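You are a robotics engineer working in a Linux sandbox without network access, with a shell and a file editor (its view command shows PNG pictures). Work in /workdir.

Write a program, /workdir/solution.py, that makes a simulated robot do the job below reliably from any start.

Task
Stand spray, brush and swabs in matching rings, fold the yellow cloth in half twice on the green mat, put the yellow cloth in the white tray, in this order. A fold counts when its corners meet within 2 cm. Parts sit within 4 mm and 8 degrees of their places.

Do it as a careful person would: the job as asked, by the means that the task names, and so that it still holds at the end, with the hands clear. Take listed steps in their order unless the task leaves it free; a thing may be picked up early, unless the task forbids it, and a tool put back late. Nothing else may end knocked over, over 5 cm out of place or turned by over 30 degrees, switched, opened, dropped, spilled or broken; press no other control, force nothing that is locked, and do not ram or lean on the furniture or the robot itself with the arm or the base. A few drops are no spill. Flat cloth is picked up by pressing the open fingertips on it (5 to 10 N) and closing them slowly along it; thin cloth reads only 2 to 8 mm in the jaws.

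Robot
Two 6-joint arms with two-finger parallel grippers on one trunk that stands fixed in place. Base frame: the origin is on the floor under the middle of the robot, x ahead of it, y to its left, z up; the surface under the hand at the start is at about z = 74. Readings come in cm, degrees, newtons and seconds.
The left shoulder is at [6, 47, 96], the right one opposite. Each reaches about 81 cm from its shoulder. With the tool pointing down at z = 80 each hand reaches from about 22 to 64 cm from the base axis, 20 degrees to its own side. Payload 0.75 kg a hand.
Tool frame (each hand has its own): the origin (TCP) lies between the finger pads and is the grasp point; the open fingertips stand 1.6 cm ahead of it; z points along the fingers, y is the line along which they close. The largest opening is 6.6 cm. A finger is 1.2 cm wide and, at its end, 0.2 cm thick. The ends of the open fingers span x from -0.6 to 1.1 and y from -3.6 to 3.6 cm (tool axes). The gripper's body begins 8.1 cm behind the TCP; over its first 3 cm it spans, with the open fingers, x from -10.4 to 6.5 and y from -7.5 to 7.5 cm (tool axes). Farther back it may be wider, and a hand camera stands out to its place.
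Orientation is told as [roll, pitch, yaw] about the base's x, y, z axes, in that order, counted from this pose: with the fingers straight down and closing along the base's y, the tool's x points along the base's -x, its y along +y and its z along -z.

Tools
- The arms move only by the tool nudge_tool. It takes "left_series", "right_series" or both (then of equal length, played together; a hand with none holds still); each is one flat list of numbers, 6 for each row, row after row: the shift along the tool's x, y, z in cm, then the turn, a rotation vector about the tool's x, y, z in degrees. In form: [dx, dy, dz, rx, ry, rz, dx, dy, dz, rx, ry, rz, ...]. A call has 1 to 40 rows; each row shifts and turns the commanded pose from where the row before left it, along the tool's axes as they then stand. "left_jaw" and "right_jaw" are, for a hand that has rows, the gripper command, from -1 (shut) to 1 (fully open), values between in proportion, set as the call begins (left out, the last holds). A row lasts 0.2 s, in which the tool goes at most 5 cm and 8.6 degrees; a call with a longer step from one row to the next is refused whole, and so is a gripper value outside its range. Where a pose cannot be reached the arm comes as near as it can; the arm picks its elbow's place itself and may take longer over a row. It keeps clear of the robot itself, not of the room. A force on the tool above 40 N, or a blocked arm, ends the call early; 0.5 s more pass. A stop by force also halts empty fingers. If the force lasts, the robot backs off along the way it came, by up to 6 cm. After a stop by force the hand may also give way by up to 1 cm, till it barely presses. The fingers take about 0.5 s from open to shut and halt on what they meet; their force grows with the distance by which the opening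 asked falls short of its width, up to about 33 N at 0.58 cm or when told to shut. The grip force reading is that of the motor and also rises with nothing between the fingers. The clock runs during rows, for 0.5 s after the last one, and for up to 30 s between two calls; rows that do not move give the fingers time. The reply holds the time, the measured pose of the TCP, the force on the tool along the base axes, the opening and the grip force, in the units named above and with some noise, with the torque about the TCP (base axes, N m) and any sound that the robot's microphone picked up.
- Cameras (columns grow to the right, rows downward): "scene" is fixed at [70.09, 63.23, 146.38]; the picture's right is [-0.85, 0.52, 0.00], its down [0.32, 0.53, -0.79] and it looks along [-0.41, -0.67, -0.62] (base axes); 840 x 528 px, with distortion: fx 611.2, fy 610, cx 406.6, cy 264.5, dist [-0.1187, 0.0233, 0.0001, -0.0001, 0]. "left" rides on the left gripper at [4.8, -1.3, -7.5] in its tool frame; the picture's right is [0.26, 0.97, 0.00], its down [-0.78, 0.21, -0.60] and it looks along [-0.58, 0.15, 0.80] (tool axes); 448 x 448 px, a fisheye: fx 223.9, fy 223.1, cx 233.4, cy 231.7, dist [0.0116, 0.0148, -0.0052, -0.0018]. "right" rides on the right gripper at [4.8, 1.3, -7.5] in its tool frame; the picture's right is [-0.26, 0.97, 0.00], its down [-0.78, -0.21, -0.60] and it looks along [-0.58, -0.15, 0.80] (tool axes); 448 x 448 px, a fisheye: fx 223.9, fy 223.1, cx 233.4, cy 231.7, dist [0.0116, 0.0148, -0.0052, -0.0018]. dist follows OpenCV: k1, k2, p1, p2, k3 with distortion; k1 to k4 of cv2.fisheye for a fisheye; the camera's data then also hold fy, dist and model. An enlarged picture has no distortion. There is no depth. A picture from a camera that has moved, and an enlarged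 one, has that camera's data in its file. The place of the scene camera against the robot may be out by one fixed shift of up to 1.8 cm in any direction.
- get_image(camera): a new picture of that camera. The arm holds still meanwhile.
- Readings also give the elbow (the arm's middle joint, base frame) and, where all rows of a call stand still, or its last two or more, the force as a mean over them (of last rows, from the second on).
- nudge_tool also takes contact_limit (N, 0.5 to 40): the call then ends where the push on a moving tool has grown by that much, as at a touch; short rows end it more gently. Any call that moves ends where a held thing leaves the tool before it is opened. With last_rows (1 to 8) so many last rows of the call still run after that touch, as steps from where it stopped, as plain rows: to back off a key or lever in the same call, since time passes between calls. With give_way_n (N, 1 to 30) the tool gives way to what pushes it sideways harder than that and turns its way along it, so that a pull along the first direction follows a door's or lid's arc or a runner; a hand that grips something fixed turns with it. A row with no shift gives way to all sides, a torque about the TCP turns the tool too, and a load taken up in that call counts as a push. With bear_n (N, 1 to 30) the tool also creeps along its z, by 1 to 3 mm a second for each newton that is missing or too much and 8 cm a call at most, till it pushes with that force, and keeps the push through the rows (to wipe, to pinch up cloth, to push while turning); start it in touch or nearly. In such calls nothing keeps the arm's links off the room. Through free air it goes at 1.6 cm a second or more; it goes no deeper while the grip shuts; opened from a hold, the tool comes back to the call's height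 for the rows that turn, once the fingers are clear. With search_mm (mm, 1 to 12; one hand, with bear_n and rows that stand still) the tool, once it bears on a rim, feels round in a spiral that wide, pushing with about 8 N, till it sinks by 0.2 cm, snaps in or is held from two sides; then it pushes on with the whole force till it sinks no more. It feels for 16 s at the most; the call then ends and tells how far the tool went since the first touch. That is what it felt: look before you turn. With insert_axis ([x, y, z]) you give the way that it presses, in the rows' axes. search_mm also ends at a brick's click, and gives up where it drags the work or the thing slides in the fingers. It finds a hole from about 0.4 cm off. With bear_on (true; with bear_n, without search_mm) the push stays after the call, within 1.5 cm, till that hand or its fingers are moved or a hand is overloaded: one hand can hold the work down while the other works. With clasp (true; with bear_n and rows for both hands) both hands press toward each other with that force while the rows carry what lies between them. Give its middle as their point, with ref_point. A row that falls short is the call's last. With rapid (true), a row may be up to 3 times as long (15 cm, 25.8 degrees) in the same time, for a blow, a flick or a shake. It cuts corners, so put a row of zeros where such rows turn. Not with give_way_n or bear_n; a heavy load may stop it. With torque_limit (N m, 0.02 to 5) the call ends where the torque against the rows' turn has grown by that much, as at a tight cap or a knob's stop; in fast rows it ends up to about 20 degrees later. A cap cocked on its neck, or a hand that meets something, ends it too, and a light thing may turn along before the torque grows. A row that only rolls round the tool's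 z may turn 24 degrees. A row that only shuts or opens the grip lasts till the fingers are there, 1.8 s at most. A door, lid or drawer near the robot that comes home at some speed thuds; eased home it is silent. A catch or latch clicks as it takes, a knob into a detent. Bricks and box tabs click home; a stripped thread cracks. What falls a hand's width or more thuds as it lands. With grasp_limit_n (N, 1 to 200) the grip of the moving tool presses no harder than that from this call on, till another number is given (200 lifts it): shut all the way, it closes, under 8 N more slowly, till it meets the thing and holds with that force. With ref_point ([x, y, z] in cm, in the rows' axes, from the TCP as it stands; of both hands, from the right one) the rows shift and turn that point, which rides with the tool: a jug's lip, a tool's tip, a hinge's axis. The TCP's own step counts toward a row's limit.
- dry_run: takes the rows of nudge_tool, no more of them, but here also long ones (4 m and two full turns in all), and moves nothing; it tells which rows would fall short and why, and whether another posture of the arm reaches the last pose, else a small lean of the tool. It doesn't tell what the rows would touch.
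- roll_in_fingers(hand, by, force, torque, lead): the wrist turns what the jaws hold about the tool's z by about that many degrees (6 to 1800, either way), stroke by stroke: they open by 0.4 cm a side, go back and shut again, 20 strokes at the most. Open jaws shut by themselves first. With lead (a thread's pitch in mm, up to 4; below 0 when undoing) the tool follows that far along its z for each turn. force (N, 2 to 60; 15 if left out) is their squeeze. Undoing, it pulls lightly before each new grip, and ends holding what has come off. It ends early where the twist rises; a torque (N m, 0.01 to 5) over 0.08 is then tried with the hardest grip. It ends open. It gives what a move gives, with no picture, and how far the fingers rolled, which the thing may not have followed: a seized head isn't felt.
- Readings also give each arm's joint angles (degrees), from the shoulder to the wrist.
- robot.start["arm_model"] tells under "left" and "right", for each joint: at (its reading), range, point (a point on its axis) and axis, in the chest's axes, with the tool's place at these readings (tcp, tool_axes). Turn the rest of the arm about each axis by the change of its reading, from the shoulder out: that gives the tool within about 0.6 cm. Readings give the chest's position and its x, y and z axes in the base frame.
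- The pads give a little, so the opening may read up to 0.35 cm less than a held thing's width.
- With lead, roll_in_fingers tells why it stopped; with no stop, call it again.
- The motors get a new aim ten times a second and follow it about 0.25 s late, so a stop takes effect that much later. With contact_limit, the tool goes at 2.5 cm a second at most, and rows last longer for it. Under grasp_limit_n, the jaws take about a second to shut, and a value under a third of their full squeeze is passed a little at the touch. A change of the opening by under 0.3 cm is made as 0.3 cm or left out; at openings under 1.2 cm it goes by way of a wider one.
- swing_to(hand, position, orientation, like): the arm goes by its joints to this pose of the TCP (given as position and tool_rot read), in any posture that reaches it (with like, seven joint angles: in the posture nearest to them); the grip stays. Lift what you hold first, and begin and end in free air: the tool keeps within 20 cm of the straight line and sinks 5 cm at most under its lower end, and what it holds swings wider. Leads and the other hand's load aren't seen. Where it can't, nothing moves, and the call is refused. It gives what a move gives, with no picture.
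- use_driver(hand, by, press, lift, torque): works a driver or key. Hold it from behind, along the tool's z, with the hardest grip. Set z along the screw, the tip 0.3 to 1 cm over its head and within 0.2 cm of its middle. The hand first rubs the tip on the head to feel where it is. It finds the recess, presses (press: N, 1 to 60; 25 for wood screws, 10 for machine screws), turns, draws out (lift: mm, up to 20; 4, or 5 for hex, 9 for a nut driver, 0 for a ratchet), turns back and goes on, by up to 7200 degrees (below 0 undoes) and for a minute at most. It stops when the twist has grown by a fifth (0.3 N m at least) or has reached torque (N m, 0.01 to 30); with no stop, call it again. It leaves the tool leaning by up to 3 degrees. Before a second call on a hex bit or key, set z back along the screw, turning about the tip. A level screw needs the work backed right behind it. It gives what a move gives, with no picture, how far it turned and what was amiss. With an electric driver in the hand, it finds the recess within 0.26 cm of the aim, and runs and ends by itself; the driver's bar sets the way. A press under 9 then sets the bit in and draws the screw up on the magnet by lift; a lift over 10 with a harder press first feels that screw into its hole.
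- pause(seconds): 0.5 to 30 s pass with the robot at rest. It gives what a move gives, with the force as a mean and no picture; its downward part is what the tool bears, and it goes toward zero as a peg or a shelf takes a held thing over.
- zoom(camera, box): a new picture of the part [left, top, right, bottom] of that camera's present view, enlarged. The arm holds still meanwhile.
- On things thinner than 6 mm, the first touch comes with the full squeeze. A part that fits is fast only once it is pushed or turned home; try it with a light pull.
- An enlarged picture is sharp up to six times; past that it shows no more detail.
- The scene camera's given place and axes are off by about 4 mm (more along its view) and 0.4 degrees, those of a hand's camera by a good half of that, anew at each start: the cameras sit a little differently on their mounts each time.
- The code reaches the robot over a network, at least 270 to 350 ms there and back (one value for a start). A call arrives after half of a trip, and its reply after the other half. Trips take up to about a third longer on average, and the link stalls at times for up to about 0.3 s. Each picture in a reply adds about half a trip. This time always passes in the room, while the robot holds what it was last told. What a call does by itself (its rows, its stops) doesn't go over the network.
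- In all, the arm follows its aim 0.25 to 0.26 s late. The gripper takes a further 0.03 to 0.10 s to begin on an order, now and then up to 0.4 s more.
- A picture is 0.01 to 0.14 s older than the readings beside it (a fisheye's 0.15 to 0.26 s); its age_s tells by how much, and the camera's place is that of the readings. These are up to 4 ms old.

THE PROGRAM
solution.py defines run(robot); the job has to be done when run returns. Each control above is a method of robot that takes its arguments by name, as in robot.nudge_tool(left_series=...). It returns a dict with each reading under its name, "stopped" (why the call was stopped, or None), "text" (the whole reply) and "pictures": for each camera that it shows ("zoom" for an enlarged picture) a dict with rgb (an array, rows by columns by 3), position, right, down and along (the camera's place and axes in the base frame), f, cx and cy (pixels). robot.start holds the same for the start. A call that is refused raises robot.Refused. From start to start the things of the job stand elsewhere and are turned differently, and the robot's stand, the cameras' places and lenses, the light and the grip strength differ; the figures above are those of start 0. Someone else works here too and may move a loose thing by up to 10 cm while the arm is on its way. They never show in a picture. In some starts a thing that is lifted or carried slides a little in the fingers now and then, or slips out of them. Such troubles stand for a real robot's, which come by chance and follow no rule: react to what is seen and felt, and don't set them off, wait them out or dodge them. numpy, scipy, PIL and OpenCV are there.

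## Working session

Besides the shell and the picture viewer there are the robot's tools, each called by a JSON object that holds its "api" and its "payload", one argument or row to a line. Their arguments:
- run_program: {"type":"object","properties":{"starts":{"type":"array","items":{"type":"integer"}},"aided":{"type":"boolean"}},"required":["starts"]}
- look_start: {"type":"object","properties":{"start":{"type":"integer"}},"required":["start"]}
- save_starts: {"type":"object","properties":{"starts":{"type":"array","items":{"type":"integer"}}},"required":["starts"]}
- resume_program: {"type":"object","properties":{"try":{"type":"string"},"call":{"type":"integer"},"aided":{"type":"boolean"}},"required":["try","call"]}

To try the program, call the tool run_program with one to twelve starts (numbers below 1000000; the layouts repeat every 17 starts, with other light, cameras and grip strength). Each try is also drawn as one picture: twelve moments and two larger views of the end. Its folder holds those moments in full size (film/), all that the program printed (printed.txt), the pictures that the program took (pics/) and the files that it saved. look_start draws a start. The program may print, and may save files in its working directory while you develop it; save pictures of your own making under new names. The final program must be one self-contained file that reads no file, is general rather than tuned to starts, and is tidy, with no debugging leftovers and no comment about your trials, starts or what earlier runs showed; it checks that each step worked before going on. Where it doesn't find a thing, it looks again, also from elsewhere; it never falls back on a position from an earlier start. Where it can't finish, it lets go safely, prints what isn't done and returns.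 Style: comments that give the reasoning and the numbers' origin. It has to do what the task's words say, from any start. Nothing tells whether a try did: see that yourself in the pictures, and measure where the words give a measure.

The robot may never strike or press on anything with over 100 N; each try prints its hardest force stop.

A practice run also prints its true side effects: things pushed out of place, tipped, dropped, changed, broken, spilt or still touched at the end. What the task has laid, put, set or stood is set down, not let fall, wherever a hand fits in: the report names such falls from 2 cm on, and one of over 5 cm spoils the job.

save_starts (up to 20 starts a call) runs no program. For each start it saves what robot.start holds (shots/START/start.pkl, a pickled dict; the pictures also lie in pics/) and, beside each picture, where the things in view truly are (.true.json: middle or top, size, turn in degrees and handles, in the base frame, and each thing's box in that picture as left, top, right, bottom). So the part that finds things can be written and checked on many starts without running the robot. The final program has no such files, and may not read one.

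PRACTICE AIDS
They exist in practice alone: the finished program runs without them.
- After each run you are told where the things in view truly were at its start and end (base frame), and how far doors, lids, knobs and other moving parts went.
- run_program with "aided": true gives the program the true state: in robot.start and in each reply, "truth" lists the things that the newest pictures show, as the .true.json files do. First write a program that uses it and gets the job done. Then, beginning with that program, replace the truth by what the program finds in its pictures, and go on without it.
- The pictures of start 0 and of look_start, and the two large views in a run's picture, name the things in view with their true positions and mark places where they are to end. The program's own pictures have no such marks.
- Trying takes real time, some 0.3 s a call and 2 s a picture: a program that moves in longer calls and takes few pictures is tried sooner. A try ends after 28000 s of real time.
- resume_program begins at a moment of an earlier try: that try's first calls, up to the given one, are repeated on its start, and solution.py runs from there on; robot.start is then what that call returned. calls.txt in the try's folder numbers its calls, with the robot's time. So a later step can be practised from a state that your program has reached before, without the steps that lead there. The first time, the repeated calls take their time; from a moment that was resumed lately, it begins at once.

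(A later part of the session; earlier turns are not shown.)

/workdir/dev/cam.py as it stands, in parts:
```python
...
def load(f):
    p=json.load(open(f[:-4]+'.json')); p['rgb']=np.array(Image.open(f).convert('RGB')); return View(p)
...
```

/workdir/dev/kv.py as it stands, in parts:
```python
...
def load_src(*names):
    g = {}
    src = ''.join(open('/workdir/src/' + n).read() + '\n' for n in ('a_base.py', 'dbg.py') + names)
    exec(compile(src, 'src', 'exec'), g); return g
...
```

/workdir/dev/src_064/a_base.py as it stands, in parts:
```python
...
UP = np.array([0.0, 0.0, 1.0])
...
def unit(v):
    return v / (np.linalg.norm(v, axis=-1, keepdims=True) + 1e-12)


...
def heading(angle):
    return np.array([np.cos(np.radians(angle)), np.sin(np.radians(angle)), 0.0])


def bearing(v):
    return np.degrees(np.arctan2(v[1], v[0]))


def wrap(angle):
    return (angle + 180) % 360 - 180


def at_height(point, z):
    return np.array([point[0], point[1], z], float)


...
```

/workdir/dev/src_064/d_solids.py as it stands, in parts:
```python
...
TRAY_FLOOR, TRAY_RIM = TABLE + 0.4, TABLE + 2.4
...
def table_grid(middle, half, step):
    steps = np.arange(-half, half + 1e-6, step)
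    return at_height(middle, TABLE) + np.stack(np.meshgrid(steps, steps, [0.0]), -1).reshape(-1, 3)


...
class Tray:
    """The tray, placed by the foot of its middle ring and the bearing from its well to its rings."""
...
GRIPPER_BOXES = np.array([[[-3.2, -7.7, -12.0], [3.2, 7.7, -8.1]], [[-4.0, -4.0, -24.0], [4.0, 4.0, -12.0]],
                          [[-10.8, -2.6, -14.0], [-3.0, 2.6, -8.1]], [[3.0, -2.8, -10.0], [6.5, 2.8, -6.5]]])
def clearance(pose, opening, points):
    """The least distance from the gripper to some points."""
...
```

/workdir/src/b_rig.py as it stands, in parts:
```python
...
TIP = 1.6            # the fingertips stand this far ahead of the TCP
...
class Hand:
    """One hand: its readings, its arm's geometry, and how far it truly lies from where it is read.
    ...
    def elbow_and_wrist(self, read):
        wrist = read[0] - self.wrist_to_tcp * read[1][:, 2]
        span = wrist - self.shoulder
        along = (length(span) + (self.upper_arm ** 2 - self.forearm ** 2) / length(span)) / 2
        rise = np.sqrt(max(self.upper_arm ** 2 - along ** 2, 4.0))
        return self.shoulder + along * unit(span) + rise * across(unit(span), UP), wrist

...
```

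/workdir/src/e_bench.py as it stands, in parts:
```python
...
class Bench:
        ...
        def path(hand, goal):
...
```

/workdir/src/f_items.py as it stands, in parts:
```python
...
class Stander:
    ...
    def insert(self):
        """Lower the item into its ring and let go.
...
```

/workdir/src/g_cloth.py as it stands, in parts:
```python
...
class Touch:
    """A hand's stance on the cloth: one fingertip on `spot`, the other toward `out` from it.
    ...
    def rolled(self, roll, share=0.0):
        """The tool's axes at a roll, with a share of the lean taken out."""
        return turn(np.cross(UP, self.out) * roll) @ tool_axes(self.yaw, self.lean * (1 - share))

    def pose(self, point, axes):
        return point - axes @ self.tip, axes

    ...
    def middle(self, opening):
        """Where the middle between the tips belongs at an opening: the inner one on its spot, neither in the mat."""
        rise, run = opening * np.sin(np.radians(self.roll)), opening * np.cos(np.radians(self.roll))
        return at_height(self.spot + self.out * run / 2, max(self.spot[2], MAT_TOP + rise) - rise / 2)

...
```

```bash
cd /workdir/src; cat a_base.py e_bench.py z_main.py z_cloth.py
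```

```text
import copy
import re
from itertools import product

import cv2
import numpy as np
from scipy.spatial import cKDTree
from scipy.spatial.transform import Rotation

# Lengths are in cm and angles in degrees throughout. A pose is a pair (point, 3 x 3 axes).
UP = np.array([0.0, 0.0, 1.0])
FINGERS_DOWN = np.diag([-1.0, 1.0, -1.0])   # the tool's axes at roll = pitch = yaw = 0
TABLE = 74.0                                # the world's heights are counted from the table top
MAT_TOP, MAT_SIZE = TABLE + 0.2, 41.6       # measured on the mat


class Trouble(Exception):
    """A step could not be finished; the message says which."""


# ---------------------------------------------------------------- geometry

def unit(v):
    return v / (np.linalg.norm(v, axis=-1, keepdims=True) + 1e-12)


def length(v):
    return np.linalg.norm(v, axis=-1)


def turn(vector):
    return Rotation.from_rotvec(vector, degrees=True).as_matrix()


def turn_vector(matrix):
    return Rotation.from_matrix(matrix).as_rotvec(degrees=True)


def turn_between(a, b):
    """The shortest turn that takes direction a to direction b."""
    return turn(unit(np.cross(a, b)) * np.degrees(np.arccos(np.clip(unit(a) @ unit(b), -1, 1))))


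def across(axis, toward):
    """The direction square to an axis that lies nearest to another direction."""
    return unit(toward - (toward @ axis) * axis)


def heading(angle):
    return np.array([np.cos(np.radians(angle)), np.sin(np.radians(angle)), 0.0])


def bearing(v):
    return np.degrees(np.arctan2(v[1], v[0]))


def wrap(angle):
    return (angle + 180) % 360 - 180


def at_height(point, z):
    return np.array([point[0], point[1], z], float)


def tool_axes(yaw, lean=0.0, toward=None):
    """Fingers down, turned by yaw, their tips then leant toward a bearing (the yaw if none is given)."""
    toward = yaw if toward is None else toward
    return turn(heading(toward - 90) * lean) @ turn(UP * yaw) @ FINGERS_DOWN


def blend(a, b, share):
    """The pose that lies a share of the way from pose a to pose b."""
    return a[0] + share * (b[0] - a[0]), turn(share * turn_vector(b[1] @ a[1].T)) @ a[1]


# ---------------------------------------------------------------- cameras

class View:
    """A picture with its camera model. `blocked` marks pixels that show the camera's own hand."""

    def __init__(self, picture):
        self.rgb = picture["rgb"]
        self.eye = np.array(picture["position"], float)
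        axes = np.array([picture["right"], picture["down"], picture["along"]], float).T
        self.axes = Rotation.from_matrix(axes).as_matrix()
        self.f = np.array([picture["f"], picture.get("fy", picture["f"])], float)
        self.centre = np.array([picture["cx"], picture["cy"]], float)
        self.fisheye = picture.get("model") == "fisheye"
        self.dist = np.array(picture.get("dist", [0.0] * 5), float)
        self.size = np.array(self.rgb.shape[1::-1])
        self.blocked = np.zeros(self.rgb.shape[:2], np.uint8)
        self.smooth = cv2.GaussianBlur(self.rgb.astype(np.float32), (0, 0), 0.7)

    def moved(self, shift, rotation, about):
        view = copy.copy(self)
        view.eye = about + rotation @ (self.eye - about) + shift
        view.axes = rotation @ self.axes
        return view

    def _stretch(self, r):
        """The lens model's radial factor (OpenCV's; the tangential terms are under 0.1 px)."""
        k, r2 = self.dist, r * r
        if self.fisheye:
            return 1 + r2 * (k[0] + r2 * (k[1] + r2 * (k[2] + r2 * k[3])))
        return 1 + r2 * (k[0] + r2 * k[1])

    def project(self, points):
        local = (np.asarray(points) - self.eye) @ self.axes
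        side = length(local[..., :2]) + 1e-9
        angle = np.arctan2(side, local[..., 2])
        # Angles far outside the field of view are capped, where the lens polynomial would fold back.
        r = np.minimum(angle, 1.6) if self.fisheye else np.tan(np.minimum(angle, 1.0))
        return local[..., :2] * (r * self._stretch(r) / side)[..., None] * self.f + self.centre

    def rays(self, pixels):
        xy = (np.asarray(pixels, float) - self.centre) / self.f
        r = seen = length(xy) + 1e-9
        for _ in range(8):
            r = seen / self._stretch(r)
        angle = r if self.fisheye else np.arctan(r)
        local = np.concatenate([xy * (np.sin(angle) / seen)[..., None], np.cos(angle)[..., None]], -1)
        return local @ self.axes.T

    def on_level(self, pixels, z):
        rays = self.rays(pixels)
        return self.eye + rays * ((z - self.eye[2]) / np.minimum(rays[..., 2], -1e-3))[..., None]

    def sample(self, image, pixels):
        """Bilinear samples of an image, of this picture's size, at pixels of any shape."""
        flat = np.asarray(pixels, np.float32).reshape(-1, 2)
        # remap wants a map of under 32767 pixels a side, so the list is folded into rows.
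        rows = np.resize(flat, (len(flat) // 256 + 1, 256, 2)) if len(flat) else np.zeros((1, 256, 2), np.float32)
        values = cv2.remap(np.asarray(image, np.float32), rows[..., 0], rows[..., 1], cv2.INTER_LINEAR)
        return values.reshape(rows.shape[0] * 256, -1)[:len(flat)].reshape(pixels.shape[:-1] + image.shape[2:])

    def shows(self, points):
        pixels = self.project(points)
        inside = ((pixels > 3) & (pixels < self.size - 4)).all(-1)
        column, row = np.moveaxis(np.clip(pixels, 0, self.size - 1).astype(int), -1, 0)
        return inside & (self.blocked[row, column] == 0)

    def block(self, points, margin=0):
        """Mark the convex hull of some points as hidden, on a copy of the mask."""
        hull = cv2.convexHull(np.clip(self.project(points), -3000, 3000).astype(np.int32))
        self.blocked = cv2.fillConvexPoly(self.blocked.copy(), hull, 1)
        if margin:
            cv2.polylines(self.blocked, [hull], True, 1, 2 * int(margin))

    def colours(self, points):
        """The colours seen at some points, with the grain smoothed."""
        return self.sample(self.smooth, self.project(points))


def hsv(rgb):
    values = np.asarray(rgb, np.float32).reshape(-1, 1, 3) / 255
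    return np.moveaxis((cv2.cvtColor(values, cv2.COLOR_RGB2HSV) if len(values) else values).reshape(rgb.shape), -1, 0)


def is_green(rgb):
    """The mat has hue 137 to 162 and saturation 0.3 to 0.45; the table's saturation is under 0.18."""
    hue, saturation, value = hsv(rgb)
    return (hue > 115) & (hue < 180) & (saturation > 0.22) & (value > 0.22)


def is_yellow(rgb):
    """The cloth has hue 42 to 61 and saturation 0.45 to 0.76; wood lies under hue 38."""
    hue, saturation, value = hsv(rgb)
    return (hue > 38) & (hue < 75) & (saturation > 0.3) & (value > 0.4)


# ---------------------------------------------------------------- what is known of the bench

TRAVEL = TABLE + 16.5   # at this height of the TCP the whole hand clears the standing spray
GOOD_FIT = 0.55         # a right fit has 0.7 and more of its outline on edges, a wrong one under 0.5
# From one posture to the next a hand's error changes by up to 5 degrees, and a fit finds its way over 2.
TILTS = sorted((np.array([x, y]) for x in (0, 3, -3) for y in (0, 2.5, -2.5, 5, -5)), key=length)


class Bench:
    """Where the mat, the tray and the loose items were last seen, and the ways to look for them."""

    def __init__(self, robot):
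        self.rig = Rig(robot)
        self.left, self.right = self.rig.hands
        self.mat = self.tray = None
        self.places = {}     # (foot, axis) of each item that isn't in its ring
        self.filled = []     # the items that are

    def locate(self, hand):
        """Correct a hand's pose by what its camera sees of the mat; returns the corrected view."""
        view, about = self.rig.look(hand), hand.pose[0]
        near, far = (register(view, self.mat, about, spread) for spread in ((0.4, 1.5), (1.0, 4.0)))
        # A large correction needs much of the border to bear it out; 100 points take two sides or more.
        shift, rotation, count = far if far[2] > max(1.15 * near[2], 100) else near
        P('locate', hand.name, shift, turn_vector(rotation), 'FAR' * (count != near[2]), count)  # dbg
        if count < 60:
            return view
        hand.correct(shift, rotation, learn=count > 100)
        return view.moved(shift, rotation, about)

    def survey(self):
        """Find the mat, and calibrate all three cameras on it."""
        scene = self.rig.look()
        self.mat = find_mat(scene)
        if self.mat is None:
            # The arms may hide it: with the hands apart, any of the cameras will do.
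            self.rig.move({hand: [(np.array([32, 22 * hand.side, TABLE + 30]), tool_axes(0))] for hand in self.rig.hands})
            scene = self.rig.look()
            self.mat = find_mat(scene) or find_mat(self.rig.look(self.left)) or find_mat(self.rig.look(self.right))
        if self.mat is None:
            raise Trouble("the green mat was not found")
        self.rig.move({hand: [(self.mat.middle + [-10, 13 * hand.side, 18], tool_axes(0))] for hand in self.rig.hands},
                      step=4.5, hold=1)
        errors = [register(self.rig.look(hand), self.mat, hand.pose[0], (2.0, 5.0)) for hand in self.rig.hands]
        if min(count for _, _, count in errors) < 60:
            raise Trouble("the hands' cameras don't show the green mat")
        # The arms know the base frame better than the scene camera does, so the mat is placed by them.
        common = at_height((errors[0][0] + errors[1][0]) / 2, 0)
        self.mat = Mat(self.mat.middle - common, self.mat.yaw)
        for hand, (shift, rotation, _) in zip(self.rig.hands, errors):
            hand.correct(shift - common, rotation, learn=True)
        P('survey', [e[2] for e in errors], self.left.offsets, self.right.offsets)  # dbg
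        self.rig.scene_error = register(scene, self.mat, scene.eye, (2.0, 0.5))[:2]
        P('mat', self.mat.middle, self.mat.yaw, self.left.shift, self.right.shift)  # dbg

    def parked(self, hand):
        """A pose beside the mat's near corner, out of the other hand's way."""
        return self.mat.middle + [-15, 28 * hand.side, 22], tool_axes(0)

    def park(self, *hands):
        """Take some hands, or both, out of the way."""
        if self.mat:
            self.travel({hand: self.parked(hand) for hand in hands or self.rig.hands}, step=4.0)

    def travel(self, poses, **options):
        """Take hands to poses by way of the travelling height."""
        def path(hand, goal):
            start, end = (hand.within_reach((at_height(pose[0], max(pose[0][2], TRAVEL)), pose[1]))
                          for pose in (hand.pose, goal))
            point, axes = blend(start, end, 0.5)
            # The shorter way round may lead through the end of the last joint; then take the other.
            twists = [wrap(bearing(pose[1][:, 1]) - 90 - bearing(pose[0] - hand.shoulder))
                      for pose in (start, (point, axes), end)]
            if abs(twists[1] - (twists[0] + twists[2]) / 2) > 90:
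                axes = axes @ turn(UP * 180)
            return [start, (point, axes), end, goal]

        stopped = self.rig.move({hand: path(hand, goal) for hand, goal in poses.items()}, hold=1, **options)
        stuck = [hand for hand, goal in poses.items() if length(hand.pose[0] - goal[0]) > 5]
        if stuck and not stopped:
            P('STUCK', [h.name for h in stuck])  # dbg
            for hand in stuck:
                self.rig.unwind(hand, self.parked(hand))
            self.rig.move({hand: path(hand, goal) for hand, goal in poses.items()}, hold=1, **options)

    def overview(self, spot):
        """Views of a spot from the right hand, above and in front of it, and from the scene camera."""
        hand = self.right
        yaw = bearing(spot - hand.shoulder)
        self.travel({hand: (at_height(spot, TABLE + 19) - heading(yaw) * 9, tool_axes(yaw, 25))},
                    jaws={hand: FULL_OPENING}, step=4.0)
        return [self.locate(hand), self.rig.look()]

    def overviews(self, spot):
        """One overview after another: first of a spot, then of the places round it."""
        for offset in ((0, 0), (4, 13), (4, -13), (-14, 8), (-14, -14), (0, 0)):
            yield self.overview(spot + np.r_[offset, 0])

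    def work_area(self):
        """The table as far as the right hand reaches."""
        grid = table_grid(self.right.shoulder, 80, 0.4)
        return grid[(length(grid - at_height(self.right.shoulder, TABLE)) < 80) & (grid[:, 0] > 20)]

    def find_tray(self):
        if not any(self.see_tray(views) for views in self.overviews(self.beyond_tray())):
            raise Trouble("the white tray was not found")

    def see_tray(self, views):
        """Follow the tray in the first view, the right hand's, or else look for it anew in all.

        Tells whether it was seen. If so, the hand's pose and that view are corrected by it.
        """
        def guesses():
            yield self.tray
            yield find_tray(views, self.work_area(), self.filled)

        about, fits = self.right.pose[0], []
        for guess, tilt in ((guess, tilt) for guess in guesses() if guess for tilt in TILTS):
            fits.append(guess.fitted(views[0], about, tilt))
            if fits[-1][-1] > 0.72:
                break
        tray, shift, rotation, fit = max(fits, key=lambda fitted: fitted[-1], default=(None, None, None, 0))
        if tray: P('tray', len(fits), tray.foot[:2], round(tray.yaw, 1), round(fit, 2), 'hand', shift[2].round(2), turn_vector(rotation)[:2].round(1), TRUE('white tray'))  # dbg
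        if fit > GOOD_FIT:
            self.tray, views[0] = tray, views[0].moved(shift, rotation, about)
            self.right.correct(shift, rotation)
        return fit > GOOD_FIT

    def beyond_tray(self):
        """The spot from which the rings and the things behind them show in one picture."""
        self.tray = self.tray or find_tray([self.rig.look()], self.work_area(), self.filled)
        if self.tray is None:
            return self.mat.middle + [8, -MAT_SIZE * 0.8, 0]   # the right arm's own part of the table
        return self.tray.foot + heading(self.tray.yaw) * 8

    def see_items(self, views):
        """Note which items stand in their rings and where the others are; those not seen are forgotten."""
        grid = self.work_area()
        grid = grid[~self.tray.holds(grid, 0.5) & (length(grid - self.tray.foot) < 40)]
        self.places = {}
        # Both views together leave the least doubt, but the two cameras may disagree by more than a thing's radius.
        for some in (views, views[:1]):
            for item in ITEMS:
                foot = None if item in self.filled or item in self.places else find_standing(some, item, grid)
                if foot is not None:
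                    foot, _, fit = fit_item(views[:1], item, foot, UP, (1, 1, 0.3), 0.1, 0.8)
                    P('found', item.name, foot, len(some), round(fit, 2), TRUE(NAMES[item.name]))  # dbg
                    if fit > GOOD_FIT:
                        self.places[item] = foot, UP

    def solids(self, but=None):
        """Points on the rings and on the items, a list for each."""
        return self.tray.solids() + [item.surface(*place) for item, place in self.places.items() if item is not but]

    def obstacles(self, but=None):
        return np.concatenate(self.solids(but))


V = dict(bias=np.zeros(2))  # dbg
# ---------------------------------------------------------------- the job

def run(robot):
    robot = LOG.wrap(robot)  # dbg
    bench = Bench(robot)
    standers, folder = [Stander(bench, item) for item in ITEMS], Folder(bench)
    steps = [(f"stand the {stander.item.name} in the {stander.item.colour} ring", stander.run) for stander in standers]
    steps += [("fold the cloth in half", folder.first_fold), ("fold it in half again", folder.second_fold),
              ("put it in the tray", folder.put_in_tray)]
    try:
        bench.survey()
        bench.park(bench.left)
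        while steps:
            steps[0][1]()
            steps.pop(0)
        # The work on the cloth passes close to the rings.
        knocked = [stander.item.name for stander in standers if not stander.is_home()]
        print(f"Not done: no longer in its ring: {', '.join(knocked)}." if knocked else "The job is done.")
    except (Trouble, robot.Refused) as trouble:
        print(f"Stopped: {trouble}. Not done: {'; '.join(name for name, _ in steps)}.")
        P('Trouble', trouble)  # dbg
    except Exception:  # dbg
        import traceback; P('Error', traceback.format_exc()[-900:].replace('\n', ' '))  # dbg
    # Whatever is still in the fingers is set down, and the hands are taken clear.
    for clear_up in [stander.put_back for stander in standers] + [folder.put_down, bench.park]:
        try:
            clear_up()
        except (Trouble, robot.Refused) as trouble:
            print(f"While clearing up: {trouble}.")
    LOG.save()  # dbg
V = dict(bias=np.zeros(2))
def run(robot):
    robot = LOG.wrap(robot)
    bench = Bench(robot); f = Folder(bench); rig = bench.rig
    try:
        bench.survey()
        bench.find_tray()
        f.first_fold(); f.second_fold(); f.put_in_tray()
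    except Trouble as trouble:
        P('Trouble', trouble)
    except Exception:
        import traceback; P('Error', traceback.format_exc()[-900:].replace('\n', ' '))
    LOG.save()
```

```bash
cd /workdir; cat dev/kv.py | head -60; cat dev/sum.py; grep -E "stance|touch|NIP|LAID|lips|DRAG1|stroke|dragged|rim|PINCHED|SHEAR|TOP|  top|EVEN|GRIPPED|TRAY|IN WELL|SEE|^mat|Trouble" runs/067_*/out.txt | cut -c1-170
```

```text
import sys, pickle, glob, os, re
import numpy as np, cv2
def load_src(*names):
    g = {}
    src = ''.join(open('/workdir/src/' + n).read() + '\n' for n in ('a_base.py', 'dbg.py') + names)
    exec(compile(src, 'src', 'exec'), g); return g
def views_of(G, f):
    d = pickle.load(open(f, 'rb')); vs = []
    for w in d['views']:
        v = G['View'].__new__(G['View']); v.__dict__.update(w); v.smooth = cv2.GaussianBlur(v.rgb.astype(np.float32), (0, 0), 0.7); vs.append(v)
    return vs, d
def ortho(v, c, half, n, z):
    s = np.linspace(half, -half, n); X, Y = np.meshgrid(s, s, indexing='ij')
    P = np.dstack([c[0] + X, c[1] + Y, np.full_like(X, z)])
    return v.sample(v.rgb, v.project(P)).clip(0, 255).astype(np.uint8)
def mark(m, c, half, p, col):
    n = m.shape[0]; cv2.circle(m, (int((half - (p[1] - c[1])) / 2 / half * n), int((half - (p[0] - c[0])) / 2 / half * n)), 2, col, -1)
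def sheet(ims, cols, f='/tmp/m.png'):
    from PIL import Image
    h = max(m.shape[0] for m in ims); w = max(m.shape[1] for m in ims)
    out = np.zeros((h * ((len(ims) - 1) // cols + 1), w * cols, 3), np.uint8)
    for k, m in enumerate(ims): out[k // cols * h:k // cols * h + m.shape[0], k % cols * w:k % cols * w + m.shape[1]] = m
    Image.fromarray(out).save(f)
def runs(r): return sorted(glob.glob(f'/workdir/runs/{r}_start*'), key=lambda d: int(d.split('start')[-1]))
import glob,re,sys,numpy as np
for r in sys.argv[1:]:
  for d in sorted(glob.glob(f'runs/{r}_start*'),key=lambda d:int(d.split('start')[1])):
    T=open(d+'/out.txt').read(); f=lambda p:re.findall(p,T); arr=lambda s:np.array(s.split(),float)
    nips=' '.join(f"{h}{b}{'E' if float(g)<0.12 else ''}" for h,b,g in f(r'NIP (\w)\w+ \S+ (\S+) (\S+)'))
    L=[arr(x) for x in f(r'lips \w+ \[([^\]]*)\]')]
    q='q%s/%s>%s,%s/%s,%s n%d'%(L[0][1],L[1][1],*L[-2],*L[-1],len(f('DRAG1'))) if len(L)>1 else ''
    S=' '.join('S%s:%s,%s'%(x[0],*arr(x[1])) for x in f(r'SHEAR \((\S+),[^\[]*\[([^\]]*)\]'))
    pre=T.split('GRIPPED')[0]; M=re.findall(r'TOP .* max (\S+)',pre)
    print(d.split('start')[1],nips,'|',q,'|',S,'| M',*M[-2:],'E%d'%len(re.findall('EVEN',pre)),'| G',*f(r'GRIPPED .* max (\S+)'),'T',*f(r'TRAY .* max (\S+)'),*re.findall(r'TOP .* max (\S+)',T[len(pre):])[-1:],'reach'*('out of reach' in T),'STUCK'*('STUCK' in T),*[x[:50] for x in f(r'(?:Trouble|Error) (.*)')])
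#97 t=157 SEE 1 [33.42 32.78] [48.66  4.51] 4.3
#97 t=157   stance left 1.3 25.5 0
#97 t=157   stance right 3.1 1.4 4
#100 t=164   stance left 1.3 25.5 0
#100 t=164   stance right 3.1 1.6 4
#102 t=171   touch left 0 [ 0.    0.01 -0.1 ] [-5.3, 3.8, 12.8]
#102 t=171   touch right 4 [0.17 0.14 0.15] [-12.7, -11.1, 9.9]
#106 t=183 NIP left 4.4 0.0 0.23
#106 t=183 NIP right 4.4 0.18 0.85
#109 t=196 LAID [0.23, 0.85]
#115 t=205 SEE 2 [17.6 33. ] [37.26  4.46] 0.0
#119 t=209   lips left [-1.2 -2.8] [ 0.6  2.6  1.7 -3.1]
#123 t=214   lips right [-1.1 -4. ] [-0.1  3.8  1.9 -5. ]
#123 t=214 DRAG1 l[1.2 2.5] r[1.2 3.4]
#123 t=214   stroke left 0 0 25.9
#123 t=214   stroke right 0 0 5.6
#128 t=226   touch left 0 [ 0.05 -0.16 -0.24] [-1.8, 1.1, 8.4]
#128 t=226   touch right 0 [-0.09 -0.08  0.08] [-1.6, -1.9, 7.0]
#129 t=228   dragged [-0.4 -0.4] [-0.3  0.2]
#130 t=229   dragged [-0. -0.] [-0.1  0.2]
#135 t=235 SEE 2 [16.3  32.89] [38.01  4.56] 0.5
#139 t=239   lips left [-0.1 -0.7] [-0.1  0.6 -0.9 -1.4]
#143 t=243   lips right [ 0.2 -0.4] [ 0.1  0.1 -1.1 -0.7]
#149 t=254   rim [-0.05 -0.05]
#151 t=259   touch right -26 [-0.2   0.48  1.29] [1.6, 2.3, 8.9]
#157 t=267 PINCHED -26 0.15 d 2.0
#158 t=267 SHEAR (1.8, 2, 35, 4) [-0.2 -0.6] [-0.2 -0.5] [ 0.2 -0.4]
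#162 t=280 TOP a [-0.1 -3.8 -3.9] b [-0.8  3.4  3.2] z [0.  0.2] max 5.6 c0 [45.5 21.4 74.3]
#162 t=280   top [-4.1  3.3 -0.2  0. ]
#165 t=284 TOP a [-0.1 -1.8 -1.9] b [-0.8  2.2  2. ] z [0.  0.2] max 3.5 c0 [45.5 21.4 74.3]
#165 t=284   top [-2.1  2.1 -0.2  0.1]
#168 t=287 TOP a [ 0.  -1.  -1.2] b [-0.9  0.9  0.7] z [0.1 0.3] max 2.1 c0 [45.5 21.4 74.3]
#168 t=287   top [-1.4  0.9 -0.2  0.1]
#171 t=290 TOP a [ 0.  -0.7 -0.9] b [-0.9  0.3  0.1] z [0.3 0.4] max 1.4 c0 [45.5 21.4 74.3]
#171 t=290   top [-1.1  0.3 -0.2  0.1]
#179 t=303 TOP a [ 0.  -0.7 -0.9] b [-0.9  0.3  0.2] z [0.3 0.4] max 1.4 c0 [45.5 21.4 74.3]
#179 t=303 EVEN [ 0.9 -0.3  0.8]
#183 t=308 SEE 4 [16.2 16.6] [38.06 13.36] 0.0
#189 t=322   rim [0.   0.05]
#191 t=328   touch right 0 [0.12 0.26 0.44] [-3.7, -6.1, 4.7]
#198 t=337 PINCHED 0 0.6 d 1.6
#199 t=337 GRIPPED a [-0.1 -0.9 -1.5] b [-0.9  0.3  0.1] z [0.3 0.5] max 1.7 c0 [45.5 21.4 74.3]
#205 t=355 TRAY a [ 0.1 -0.8 -1.1] b [-0.8  0.2  0.2] z [0.3 0.4] max 1.6 c0 [ 47.6 -18.1  74.5]
#208 t=358 IN WELL [1. 0.]
#212 t=362 TOP a [ 0.1 -0.8 -1.1] b [-0.8  0.2  0.2] z [0.3 0.4] max 1.6 c0 [ 47.6 -18.1  74.5]
#212 t=362 EVEN [ 1.3 -0.2  1.2]
```

```bash
cd /workdir; cat src/dbg.py; grep -n "def clearance" -A25 src/*.py | head -60; grep -n "class Tray" -A75 src/d_solids.py
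```

```text
import os as _os, re as _re, pickle as _pickle
from PIL import Image as _Image
np.set_printoptions(precision=2, suppress=True, linewidth=200)
_m = _re.findall(r'start(\d+)', _os.getcwd())
START = int(_m[0]) if _m else -1
VAR = START // 17
class _Log:
    def __init__(s): s.f = open('out.txt', 'w') if _m else None; s.calls = []; s.n = 0; s.pics = []; s.truth = {}; s.clock = 0; s.ims = []
    def wrap(s, robot):
        log = s
        class W:
            def __getattr__(w, k):
                a = getattr(robot, k)
                if k in ('start', 'Refused'): return a
                def f(**kw):
                    r = a(**kw); log.n += 1; log.clock = r.get('clock', log.clock); log.see(r); return r
                return f
        s.see(robot.start); return W()
    def see(s, r):
        for t in r.get('truth') or []: s.truth[t['name'] + ('_top' if 'top' in t else '')] = t
    def call(s, rig, aims, reply, options):
        s.calls.append(dict(n=s.n, opt=dict(options), stopped=reply['stopped'], clock=reply['clock'], **{h.name: dict(aim=h.aim, read=h.read, joints=reply[h.name + '_joint angles'], slack=h.slack, moved=h in aims, gap=h.opening, F=reply[h.name + '_wrist_force']) for h in rig.hands}))
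        extra = [l for l in reply['text'].split('\n') if l and not _re.match('(clock|left_|right_|chest|left joints|right joints|truth)', l)]
        extra = [l for l in extra if "stops so far" not in l]
        if extra or reply["stopped"]: P('   text:', reply['stopped'], extra)
    def picture(s, rig, hand, view):
        s.pics.append(dict(n=s.n, cam=hand.name if hand else 'scene', off=(hand.shift, hand.rotation, hand.read[0]) if hand else rig.scene_error, pose=hand.pose if hand else None, gap=hand.opening if hand else None))
    drawing = False
    def edges(s, view, points, seen, good, first):
        if first: s.e = []
        s.e.append((view, points, seen, good))
    def draw(s, H):
        s.cov = np.linalg.inv(H)
        if not s.drawing: return
        last = s.e[-len(s.e) // 7:]
        for view in {id(e[0]): e[0] for e in last}.values():
            U = np.concatenate([view.project(e[1]) for e in last if e[0] is view]); S = np.concatenate([e[2] for e in last if e[0] is view]); G = np.concatenate([e[3] for e in last if e[0] is view])
            if not S.any(): continue
            a = np.maximum(U[S].min(0) - 15, 0).astype(int); b = np.minimum(U[S].max(0) + 15, view.size).astype(int); z = 300 / max(b - a)
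            m = cv2.resize(view.rgb[a[1]:b[1], a[0]:b[0]], None, fx=z, fy=z, interpolation=cv2.INTER_CUBIC)
            for u, sn, g in zip(U, S, G): cv2.circle(m, tuple(((u - a + .5) * z).astype(int).tolist()), 1, (0, 255, 0) if g else (255, 0, 255) if sn else (255, 255, 0), -1)
            s.k = getattr(s, 'k', 0) + 1; cv2.putText(m, str(s.n), (2, 12), 0, .45, (255, 255, 0)); s.image(m, '%03d' % s.k)
    def keep(s, tag, *views, **extra):
        if _m: _pickle.dump(dict(views=[{k: v for k, v in w.__dict__.items() if k != 'smooth'} for w in views], truth=s.truth.get('yellow cloth'), **extra), open(f'keep_{s.n:03d}_{tag}.pkl', 'wb'))
    def save(s):
        _pickle.dump(dict(calls=s.calls, pics=s.pics), open('log.pkl', 'wb'))
    def image(s, m, tag=''):
        if _m: _Image.fromarray(m).save(f'dbg_{s.n:03d}_{tag}.png')
        else: s.ims.append(m)
LOG = _Log()
def P(*a): print(f'#{LOG.n} t={LOG.clock:.0f}', *a, file=LOG.f, flush=True)
def SHOW(tag, *hands):
    for h in hands:
        p, R = h.pose; P(tag, h.name[0], p, Rotation.from_matrix(R @ FINGERS_DOWN).as_euler('xyz', degrees=True).round(1), 'gap', h.opening, 'lag', h.aim[0] - h.read[0], 'F', LOG.calls[-1][h.name]['F'])
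def TRUE(name):
    t = LOG.truth.get(name); return None if t is None else (t.get('own_corners') or (t.get('centre'), t.get('tilt')))

def SHOWMISS(poses):
    P('  miss', *[x for h, p in poses.items() for x in (h.name[0], p[0] - h.pose[0], turn_vector(p[1] @ h.pose[1].T).round(1))])
NAMES = dict(spray='screen spray', brush='dust brush', swabs='swab tube')

src/d_solids.py:275:def clearance(pose, opening, points):
src/d_solids.py-276-    """The least distance from the gripper to some points."""
src/d_solids.py-277-    local = (points - pose[0]) @ pose[1]
src/d_solids.py-278-    x, y, z = np.abs(local[:, 0]), np.abs(local[:, 1]) - opening / 2, local[:, 2]
src/d_solids.py-279-    # The wedge of finger_corners, and the bulge on its back near the root.
src/d_solids.py-280-    half_width, thickness = np.interp(z, [-3.5, TIP], [2.7, 0.6]), np.interp(z, [-5, -3.5, TIP], [4.0, 2.7, 0.3])
src/d_solids.py-281-    beyond = np.c_[x - half_width, np.maximum(-y, y - thickness), np.maximum(z - TIP, -8.1 - z)]
src/d_solids.py-282-    boxes = np.maximum(GRIPPER_BOXES[:, :1] - local, local - GRIPPER_BOXES[:, 1:])
src/d_solids.py-283-    outside = np.concatenate([beyond[None], boxes])
src/d_solids.py-284-    return (length(np.maximum(outside, 0)) + np.minimum(outside.max(-1), 0)).min()
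src/d_solids.py-285-
src/d_solids.py-286-
src/d_solids.py-287-def backed(pose, distance):
src/d_solids.py-288-    return pose[0] - distance * pose[1][:, 2], pose[1]
src/d_solids.py-289-
src/d_solids.py-290-
src/d_solids.py-291-def raised(pose, height):
src/d_solids.py-292-    return pose[0] + UP * height, pose[1]
src/d_solids.py-293-
src/d_solids.py-294-
186:class Tray:
187-    """The tray, placed by the foot of its middle ring and the bearing from its well to its rings."""
188-
189-    def __init__(self, foot, yaw, filled):
190-        self.foot, self.yaw, self.filled = foot, yaw, filled   # filled: the items that stand in it
191-        self.middle = foot - turn(UP * yaw) @ RING_FROM_MIDDLE
192-        self.well = self.middle + turn(UP * yaw) @ WELL_FROM_MIDDLE
193-
194-    def ring(self, item):
195-        return self.foot + heading(self.yaw + 90) * item.slot
196-
197-    def holds(self, points, margin=0.0):
198-        local = (points - self.middle) @ turn(UP * self.yaw)
199-        return (np.abs(local[..., :2]) < TRAY_SIZE / 2 + margin).all(-1)
200-
201-    def solids(self):
202-        return ([tube(self.ring(item), UP, item.rim, 2, RING_HEIGHT) for item in ITEMS]
203-                + [item.surface(self.ring(item), UP) for item in self.filled])
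204-
205-    def walls(self):
206-        """Both edges of the walls' tops, which are lit even where the rings stand in deep shade."""
207-        (long, wide), points, normals = (TRAY_SIZE - WALL) / 2, [], []
208-        divider = WELL_FROM_MIDDLE[0] + (WELL_SIZE + WALL) / 2
209-        for angle, distance, half in ((0, long, wide), (0, divider, wide), (180, long, wide),
210-                                      (90, wide, long), (270, wide, long)):
211-            normal = heading(self.yaw + angle)
212-            line = np.outer(np.linspace(1 - half, half - 1, 14), np.cross(UP, normal))
213-            for side in (1, -1):
214-                points.append(at_height(self.middle, TRAY_RIM) + normal * (distance + side * WALL / 2) + line)
215-                normals.append(np.tile(normal * side, (14, 1)))
216-        return "white", np.concatenate(points), np.concatenate(normals)
217-
218-    def outline(self, eye):
219-        return [part for item in ITEMS for part in item.ring_outline(self.ring(item), eye, item in self.filled)]
220-
221-    def fitted(self, view, about, tilt):
222-        """The tray as a hand's camera shows it near this guess, and how well it fits.
223-
224-        It lies flat on the table, so what it seems to float or slant is the hand's own error: the shift and
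225-        turn about a point that take this error out are returned too. `tilt` is the first guess of that turn.
226-        """
227-        def varied(x):
228-            tray = Tray(self.foot + [x[0], x[1], 0], self.yaw + x[2], self.filled)
229-            return tray, UP * x[3], turn([*(tilt + x[4:]), 0])
230-
231-        def outline(x, view):
232-            tray, shift, rotation = varied(x)
233-            return [(colour, about + (points - about - shift) @ rotation, normals)
234-                    for colour, points, normals in tray.outline(view.eye) + [tray.walls()]]
235-
236-        x, fit = fit_edges([view], outline, [1.0, 1.0, 4.0, 0.4, 1.5, 1.5], 1.0)
237-        return *varied(x), fit
238-
239-
240-def find_tray(views, grid, filled):
241-    """The tray from its blue and its red ring, which nothing else matches as a pair; or None."""
242-    def best_rings(item):
243-        feet = grid + UP * (TRAY_FLOOR - TABLE)
244-        wall = tube(np.zeros(3), UP, (item.bore + item.rim) / 2, RING_HEIGHT, RING_HEIGHT)[:12]
245-        feet = feet[coloured(views, item.colour, feet + UP * 2.2)]
246-        feet = feet[coloured(views, item.colour, feet[:, None] + wall).mean(1) > 0.4]
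247-        marks = [contrast(views, lambda eye: item.ring_outline(foot, eye, item in filled)) for foot in feet]
248-        return feet[np.argsort(marks)[::-1][:25]]
249-
250-    blue, red = ITEMS[:2]
251-    reds, blues = best_rings(red), best_rings(blue)
252-    trays = [Tray(r, bearing(b - r) - 90, filled) for r in reds for b in blues
253-             if abs(length(b - r) - blue.slot) < 0.4]
254-    marks = [contrast(views, tray.outline) for tray in trays]
255-    P('tray marks', len(reds), len(blues), len(trays), np.max(marks, initial=0))  # dbg
256-    return trays[np.argmax(marks)] if trays and max(marks) > 0.3 else None
257-
258-
259-def find_standing(views, item, grid):
260-    """The best place on the grid for an upright item; None if nothing there looks like it."""
261-    feet = grid[coloured(views, item.colour, grid + UP * 1.5)]
```

```bash
cd /workdir; ls shots | head -3; cat > dev/lean2.py <<'E'
import sys; sys.path.insert(0,'/workdir/dev')
from kv import *
G=load_src('b_rig.py','c_mat.py','d_solids.py','e_bench.py','f_items.py','g_cloth.py','h_fold.py')
globals().update(G)
st=pickle.load(open(sorted(glob.glob('/workdir/shots/*/start.pkl'))[0],'rb'))
h=Hand('right',st); print(h.shoulder,h.upper_arm,h.forearm,h.wrist_to_tcp)
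def info(pose):
    read=pose; elbow,wrist=h.elbow_and_wrist(read); _,closing,fingers=read[1].T
    upright, hinge = wrap(bearing(wrist - h.shoulder) - bearing(closing) + 90), np.cross(wrist - elbow, fingers)
    roll = upright + wrap(np.degrees(np.arctan2(np.cross(hinge, closing) @ fingers, hinge @ closing)) - upright)
    H=unit(np.cross(UP, wrist - h.shoulder))
    return '%4d %3d %4d'%(roll, np.degrees(np.arccos(unit(wrist-elbow)@fingers)), np.degrees(np.arctan2(np.cross(H,unit(hinge))@unit(wrist-elbow),unit(hinge)@H)))
out=-unit(np.array([1.,1,0]))
for spot in ([31,-10.5,74.5],[31,-14,74.5],[31,-17,74.5],[28,-10.5,74.5]):
  for roll in (35,):
    t=Touch(h,np.array(spot),out,0,roll); print(spot,roll,'chosen',t.lean)
    for t.lean in range(-40,41,8):
        ax=t.rolled(roll); print('  ',t.lean,*[info(t.pose(t.spot+UP*z,ax))+' |' for z in (5,0,-6)])
E
python3 dev/lean2.py; grep -n "^TRAY\|^WALL\|^WELL\|^RING\|^GRIPPER_BOXES" -A1 src/*.py | head -30
```

```text
0
1
10
[  6.   -47.    95.99] 30.581185392329054 30.00412471644524 19.970843747823977
[31, -10.5, 74.5] 35 chosen -30
   -40   -8  44   88 |  -18  44   96 |  -28  46  102 |
   -32   -9  34   93 |  -22  36  104 |  -34  38  114 |
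   -24  -10  24   99 |  -28  26  115 |  -43  31  128 |
   -16  -14  13  108 |  -41  18  134 |  -56  25  147 |
   -8  -49   3  147 |  -72  12  170 |  -76  20  174 |
   0  196   8  -93 |  238  12 -135 |  257  19 -152 |
   8  187  19  -80 |  211  19 -103 |  233  23 -123 |
   16  184  30  -74 |  200  28  -87 |  216  29 -101 |
   24  183  40  -70 |  194  38  -78 |  206  37  -87 |
   32  183  50  -66 |  191  47  -72 |  199  46  -78 |
   40  182  59  -64 |  188  57  -67 |  195  55  -71 |
[31, -14, 74.5] 35 chosen -28
   -40  -12  46   86 |  -22  47   94 |  -32  47  100 |
   -32  -13  37   92 |  -26  38  103 |  -39  41  112 |
   -24  -15  27   99 |  -33  29  115 |  -47  34  127 |
   -16  -21  16  111 |  -45  22  133 |  -59  29  146 |
   -8  -49   7  144 |  -69  16  164 |  -75  25  170 |
   0  220   8 -120 |  253  15 -152 |  264  24 -162 |
   8  197  17  -92 |  224  20 -118 |  243  25 -135 |
   16  192  28  -82 |  210  28  -98 |  227  30 -113 |
   24  189  38  -75 |  202  36  -86 |  215  37  -96 |
   32  188  47  -71 |  197  45  -78 |  207  44  -84 |
   40  187  57  -67 |  194  54  -72 |  202  53  -76 |
[31, -17, 74.5] 35 chosen -28
   -40  -14  48   84 |  -25  48   91 |  -35  49   98 |
   -32  -16  39   90 |  -30  40  101 |  -42  42  110 |
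   -24  -19  29   98 |  -37  32  114 |  -51  37  125 |
   -16  -25  19  111 |  -48  25  132 |  -62  32  144 |
   -8  -48  10  140 |  -68  19  159 |  -76  29  166 |
   0  241   8 -143 |  261  17 -163 |  267  28 -169 |
   8  207  16 -104 |  234  21 -130 |  250  28 -144 |
   16  198  26  -89 |  218  28 -107 |  235  32 -122 |
   24  194  36  -81 |  209  36  -93 |  223  37 -104 |
   32  192  46  -75 |  203  44  -83 |  214  44  -91 |
   40  191  55  -71 |  199  53  -76 |  208  51  -81 |
[28, -10.5, 74.5] 35 chosen -34
   -40  -13  43   94 |  -24  44  102 |  -34  46  109 |
   -32  -14  33  100 |  -28  35  112 |  -40  39  122 |
   -24  -17  23  109 |  -35  27  126 |  -49  33  137 |
   -16  -26  12  123 |  -50  19  146 |  -61  27  156 |
   -8  273   4 -170 |  279  14 -176 |  280  23 -178 |
   0  203  11  -96 |  238  15 -130 |  257  22 -148 |
   8  192  21  -80 |  214  22 -101 |  235  25 -120 |
   16  188  32  -73 |  203  30  -86 |  219  31  -99 |
   24  186  42  -68 |  197  40  -76 |  208  38  -85 |
   32  185  52  -64 |  193  49  -69 |  201  47  -75 |
   40  184  61  -62 |  190  58  -65 |  196  56  -68 |
src/d_solids.py:47:RING_HEIGHT = 3.0
src/d_solids.py:48:TRAY_FLOOR, TRAY_RIM = TABLE + 0.4, TABLE + 2.4
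src/d_solids.py:49:TRAY_SIZE, WALL, WELL_SIZE = np.array([25.9, 20.6]), 0.33, 19.9
src/d_solids.py-50-# From the tray's middle, along it and to its left: the middle ring, and the middle of the well for the cloth.
src/d_solids.py:51:RING_FROM_MIDDLE, WELL_FROM_MIDDLE = np.array([10.1, -0.2, 0]), np.array([-2.7, 0, 0])
src/d_solids.py-52-
--
src/d_solids.py:271:GRIPPER_BOXES = np.array([[[-3.2, -7.7, -12.0], [3.2, 7.7, -8.1]], [[-4.0, -4.0, -24.0], [4.0, 4.0, -12.0]],
src/d_solids.py-272-                          [[-10.8, -2.6, -14.0], [-3.0, 2.6, -8.1]], [[3.0, -2.8, -10.0], [6.5, 2.8, -6.5]]])
```

```bash
cd /workdir; python3 dev/sum.py 064; for d in runs/064_*; do echo -n "$d "; grep -B0 -E "PINCHED|touch right" $d/out.txt | grep -B1 PINCHED | head -2 | cut -c11-70 | tr '\n' ' '; echo; done
```

```text
100015 l0.07 r0.02 | q0.0/0.0>0.3,0.1/0.4,0.1 n1 | S1.8:0.0,-0.2 | M 1.1 1.0 E1 | G 1.1 T 0.9 0.9  
100016 l0.01 r-0.01 | q-0.1/0.0>0.2,-0.2/0.4,0.0 n1 | S1.8:0.0,-0.1 | M 1.0 1.1 E1 | G 1.5 T 1.4 1.4  
100017 l0.13 r0.32 | q-0.3/2.5>-0.5,-0.3/-0.5,2.5 n0 | S1.8:0.0,0.0 | M 1.8 2.0 E2 | G 2.0 T 2.0 2.0  
100018 l-0.01 r0.04 | q0.2/4.5>0.3,1.0/-1.1,-0.1 n2 | S1.8:-0.1,0.1 | M 1.6 1.7 E1 | G 1.7 T 1.9 1.9  
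100019 l0.11 r0.05 | q-0.2/0.0>0.1,-0.1/0.3,0.6 n1 | S1.8:0.0,0.0 | M 1.0 1.0 E1 | G 1.2 T 1.1 1.1  
100020 l0.05 r0.08 | q0.0/0.1>0.3,0.0/0.4,0.4 n1 | S1.8:0.0,-0.1 | M 1.3 1.1 E1 | G 1.4 T 1.3 1.3  
100021 l-0.02 r-0.03 | q0.0/0.1>0.1,0.0/0.3,0.5 n1 | S1.8:0.0,0.0 | M 1.0 0.9 E1 | G 0.9 T 0.8 0.8  
100022 l-0.02 r-0.09 | q0.0/0.2>0.1,0.1/0.2,0.6 n1 | S1.8:0.0,0.0 S1.8:0.0,0.0 S1.8:0.0,0.0 S1.8:0.0,0.0 | M E0 | G T   the cloth could not be gripped for the second fold
100023 l-0.18 r0.55E r0.62 | q0.0/-2.8>0.1,-0.2/0.1,1.0 n2 | S1.8:0.0,0.0 | M 1.7 1.6 E1 | G 1.6 T 1.5 1.5 reach 
100024 l0.01 r0.12 | q-0.3/-0.0>0.2,-0.4/0.5,0.8 n1 | S1.8:0.0,0.0 S1.8:0.0,0.0 S1.8:0.0,0.0 | M 1.6 1.2 E1 | G 1.6 T 1.2 1.2  
100025 l-0.18 r-0.04 | q-0.2/0.5>0.1,-0.2/0.2,0.7 n1 | S1.8:0.0,0.0 | M 1.3 1.1 E1 | G 1.2 T 1.4 1.4  
100026 l-0.04 r-0.01 | q-0.3/0.1>-0.0,-0.3/0.2,0.3 n1 | S1.8:0.0,0.0 | M 1.4 1.4 E1 | G 1.6 T 2.2 2.2 reach 
runs/064_start100015    touch right -20 [0.32 0.22 0.15] [-4.4, -2.2, 7.0]  PINCHED -20 0.23 d 2.2 
runs/064_start100016    touch right -18 [0.26 0.04 0.32] [-2.1, -0.9, 4.2]  PINCHED -18 0.23 d 2.0 
runs/064_start100017    touch right -24 [0.24 0.6  0.72] [-1.0, -2.1, 8.0]  PINCHED -24 0.38 d 2.4 
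runs/064_start100018    touch right -26 [0.1  0.08 0.05] [-3.6, -5.7, 6.9]  PINCHED -26 0.22 d 1.9 
runs/064_start100019    touch right -24 [0.34 0.43 0.54] [-1.9, -2.3, 7.6]  PINCHED -24 0.2 d 2.3 
runs/064_start100020    touch right -22 [0.12 0.5  0.72] [0.5, 1.4, 7.6]  PINCHED -22 0.23 d 2.2 
runs/064_start100021    touch right -20 [0.35 0.48 0.82] [-0.5, -1.1, 7.5]  PINCHED -20 0.2 d 2.4 
runs/064_start100022 
runs/064_start100023    touch right -20 [0.17 0.5  0.71] [0.9, 1.3, 7.9]  PINCHED -20 0.22 d 2.3 
runs/064_start100024    touch right -20 [0.3  0.68 0.9 ] [-0.2, -1.3, 8.5]  PINCHED -20 0.0 d 2.5 
runs/064_start100025    touch right -20 [0.45 0.44 0.4 ] [-4.3, -7.1, 9.5]  PINCHED -20 0.18 d 2.4 
runs/064_start100026    touch right -16 [ 0.23  0.04 -0.04] [-6.7, -8.6, 13.3]  PINCHED -16 0.2 d 2.0 
```

```bash
cd /workdir; grep -m2 -E "^#[0-9]+ t=[0-9]+ (mat|tray) " runs/067_*/out.txt | cut -c1-150; cat > dev/lean3.py <<'E'
exec(open('/workdir/dev/lean2.py').read().split('out=-unit')[0])
out=-unit(np.array([1.,1,0]))
tray=Tray(np.array([41.85+10.1,-25.0-0.2,74.4]),0,[])
W=[]
for s in np.linspace(-1,1,130):
    for sg in (1,-1): W+= [at_height(tray.middle,TRAY_RIM)+[s*12.95,sg*10.3,0],at_height(tray.middle,TRAY_RIM)+[sg*12.95,s*10.3,0]]
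W=np.array(W); floor=table_grid(np.array([30,-10,74.]),25,0.5)
for spot in ([31.4,-10.3,74.5],):
  for yaw,leans in ((0,(-16,-20,-26,-30)),(135,(-16,-20,-26,-30))):
    t=Touch(h,np.array(spot),out,yaw,35); print(spot,yaw,'chosen',t.lean)
    for t.lean in leans:
        ax=t.rolled(35); t.tip=np.array([np.clip(0.06 * t.lean, -0.6, 0.6), 0, TIP]); p=t.pose(t.middle(3.66),ax)
        d=[clearance(p,3.66,w[None]) for w in W]; k=np.argmin(d)
        low=min(((p[0]+np.array(c)@p[1].T)[2],i) for i,b in enumerate(GRIPPER_BOXES) for c in product(*b.T))
        print('  ',t.lean,round(min(d),2),W[k],((W[k]-p[0])@p[1]).round(1),'lowest box',round(low[0]-74,1),low[1], *[info(t.pose(t.spot+UP*z,ax))+' |' for z in (16,5,0,-6)])
E
python3 dev/lean3.py
```

```text
#4 t=5 mat [47.46  7.71 74.2 ] -0.5 [ 0.12  0.27 -0.16] [-0.12 -0.27  0.75]
#6 t=8 tray marks 25 25 108 0.8659579777735262
[  6.   -47.    95.99] 30.581185392329054 30.00412471644524 19.970843747823977
[31.4, -10.3, 74.5] 0 chosen -28
   -16 -0.59 [ 28.9  -15.34  76.4 ] [-1.5 -2.5 -1.9] lowest box 3.9 0   57  21   38 |  -12  13  105 |  -39  18  132 |  -55  24  146 |
   -20 -0.77 [ 28.9  -15.66  76.4 ] [-1.4 -2.7 -2.2] lowest box 3.6 0   45  25   49 |  -10  19  101 |  -32  22  122 |  -47  27  136 |
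   -26 -1.11 [ 28.9  -16.14  76.4 ] [-1.2 -2.9 -2.5] lowest box 3.0 0   33  31   59 |   -8  27   96 |  -25  29  111 |  -39  32  123 |
   -30 -1.12 [ 28.9 -16.3  76.4] [-1.  -3.  -2.7] lowest box 2.5 2   27  36   63 |   -8  32   93 |  -22  33  105 |  -35  36  116 |
[31.4, -10.3, 74.5] 135 chosen -12
   -16 -0.1 [ 28.9 -14.7  76.4] [ 1.5  2.1 -0.8] lowest box 3.9 0  -27  38  -48 |    4  28  -75 |   20  27  -89 |   37  28 -104 |
   -20 0.12 [ 28.9 -14.7  76.4] [ 1.6  2.1 -0.6] lowest box 3.6 0  -23  43  -51 |    3  34  -72 |   17  32  -84 |   31  32  -96 |
   -26 0.45 [ 28.9 -14.7  76.4] [ 1.9  2.1 -0.4] lowest box 3.0 0  -19  50  -54 |    3  41  -70 |   13  39  -78 |   25  38  -87 |
   -30 0.65 [ 28.9 -14.7  76.4] [ 2.   2.1 -0.2] lowest box 2.5 2  -17  55  -55 |    2  46  -68 |   12  44  -75 |   21  43  -82 |
```

```bash
cd /workdir; cat > dev/lean4.py <<'E'
exec(open('/workdir/dev/lean3.py').read().split('for spot')[0])
W=np.r_[W,W-UP*1,W-UP*1.8]
for ang in (225,215):
 out=heading(ang)
 for spot in ([31.4,-10.3,74.5],[31.4,-9.3,74.5],[31.4,-8.3,74.5],[30.4,-10.3,74.5],[30.4,-9.3,74.5],[32.4,-8.3,74.5]):
  r=[]
  for yaw,leans in ((0,(-20,-26)),(135,(-12,-20))):
    t=Touch(h,np.array(spot),out,yaw,35); r.append('| ch %d'%t.lean)
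    for t.lean in leans:
        ax=t.rolled(35); t.tip=np.array([np.clip(0.06 * t.lean, -0.6, 0.6), 0, TIP]); p=t.pose(t.middle(3.66),ax)
        r.append('%d:%.2f'%(t.lean,clearance(p,3.66,W)))
  print(ang,spot[:2],*r)
E
python3 dev/lean4.py; grep -h "SEE 2" runs/064_*/out.txt | cut -c11-70 | awk 'NR%2==0' | head -14
```

```text
[  6.   -47.    95.99] 30.581185392329054 30.00412471644524 19.970843747823977
225 [31.4, -10.3] | ch -28 -20:-0.77 -26:-1.11 | ch -12 -12:-0.28 -20:0.12
225 [31.4, -9.3] | ch -28 -20:-0.76 -26:-1.10 | ch -10 -12:0.34 -20:0.87
225 [31.4, -8.3] | ch -28 -20:-0.49 -26:-0.99 | ch -10 -12:1.01 -20:1.61
225 [30.4, -10.3] | ch -30 -20:0.01 -26:-0.33 | ch -10 -12:0.58 -20:0.94
225 [30.4, -9.3] | ch -30 -20:0.10 -26:-0.32 | ch -10 -12:1.17 -20:1.65
225 [32.4, -8.3] | ch -28 -20:-0.73 -26:-1.00 | ch -10 -12:0.19 -20:0.86
215 [31.4, -10.3] | ch -40 -20:-0.11 -26:-0.37 | ch -4 -12:0.58 -20:1.02
215 [31.4, -9.3] | ch -40 -20:0.18 -26:-0.31 | ch -4 -12:1.39 -20:1.89
215 [31.4, -8.3] | ch 0 -20:0.59 -26:0.02 | ch -4 -12:2.20 -20:2.76
215 [30.4, -10.3] | ch 0 -20:0.85 -26:0.50 | ch -4 -12:1.44 -20:1.66
215 [30.4, -9.3] | ch 0 -20:0.99 -26:0.52 | ch -4 -12:2.10 -20:2.54
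215 [32.4, -8.3] | ch -40 -20:-0.21 -26:-0.77 | ch -4 -12:1.49 -20:2.13
 SEE 2 [16.74 32.89] [38.2   1.61] 2.5
 SEE 2 [16.65 32.84] [37.61 -1.35] 0.9
 SEE 2 [17.53 33.1 ] [37.73  5.07] -2.0
 SEE 2 [16.14 32.5 ] [36.88  5.37] -3.4
 SEE 2 [16.86 32.84] [37.59  5.45] 0.8
 SEE 2 [16.77 32.72] [37.54  5.35] 1.3
 SEE 2 [16.76 32.73] [38.35  5.53] 1.3
 SEE 2 [16.8 32.8] [37.9   5.51] 0.0
 SEE 2 [16.8 33. ] [37.85  5.61] 0.0
 SEE 2 [17.4 34.2] [38.01  5.93] 0.0
 SEE 2 [17.12 33.23] [38.91  5.98] 3.0
 SEE 2 [16.85 33.15] [38.34  5.54] 3.2
 SEE 2 [16.79 32.75] [38.79  5.74] 3.5
 SEE 2 [16.74 32.71] [37.35  5.43] 0.4
```

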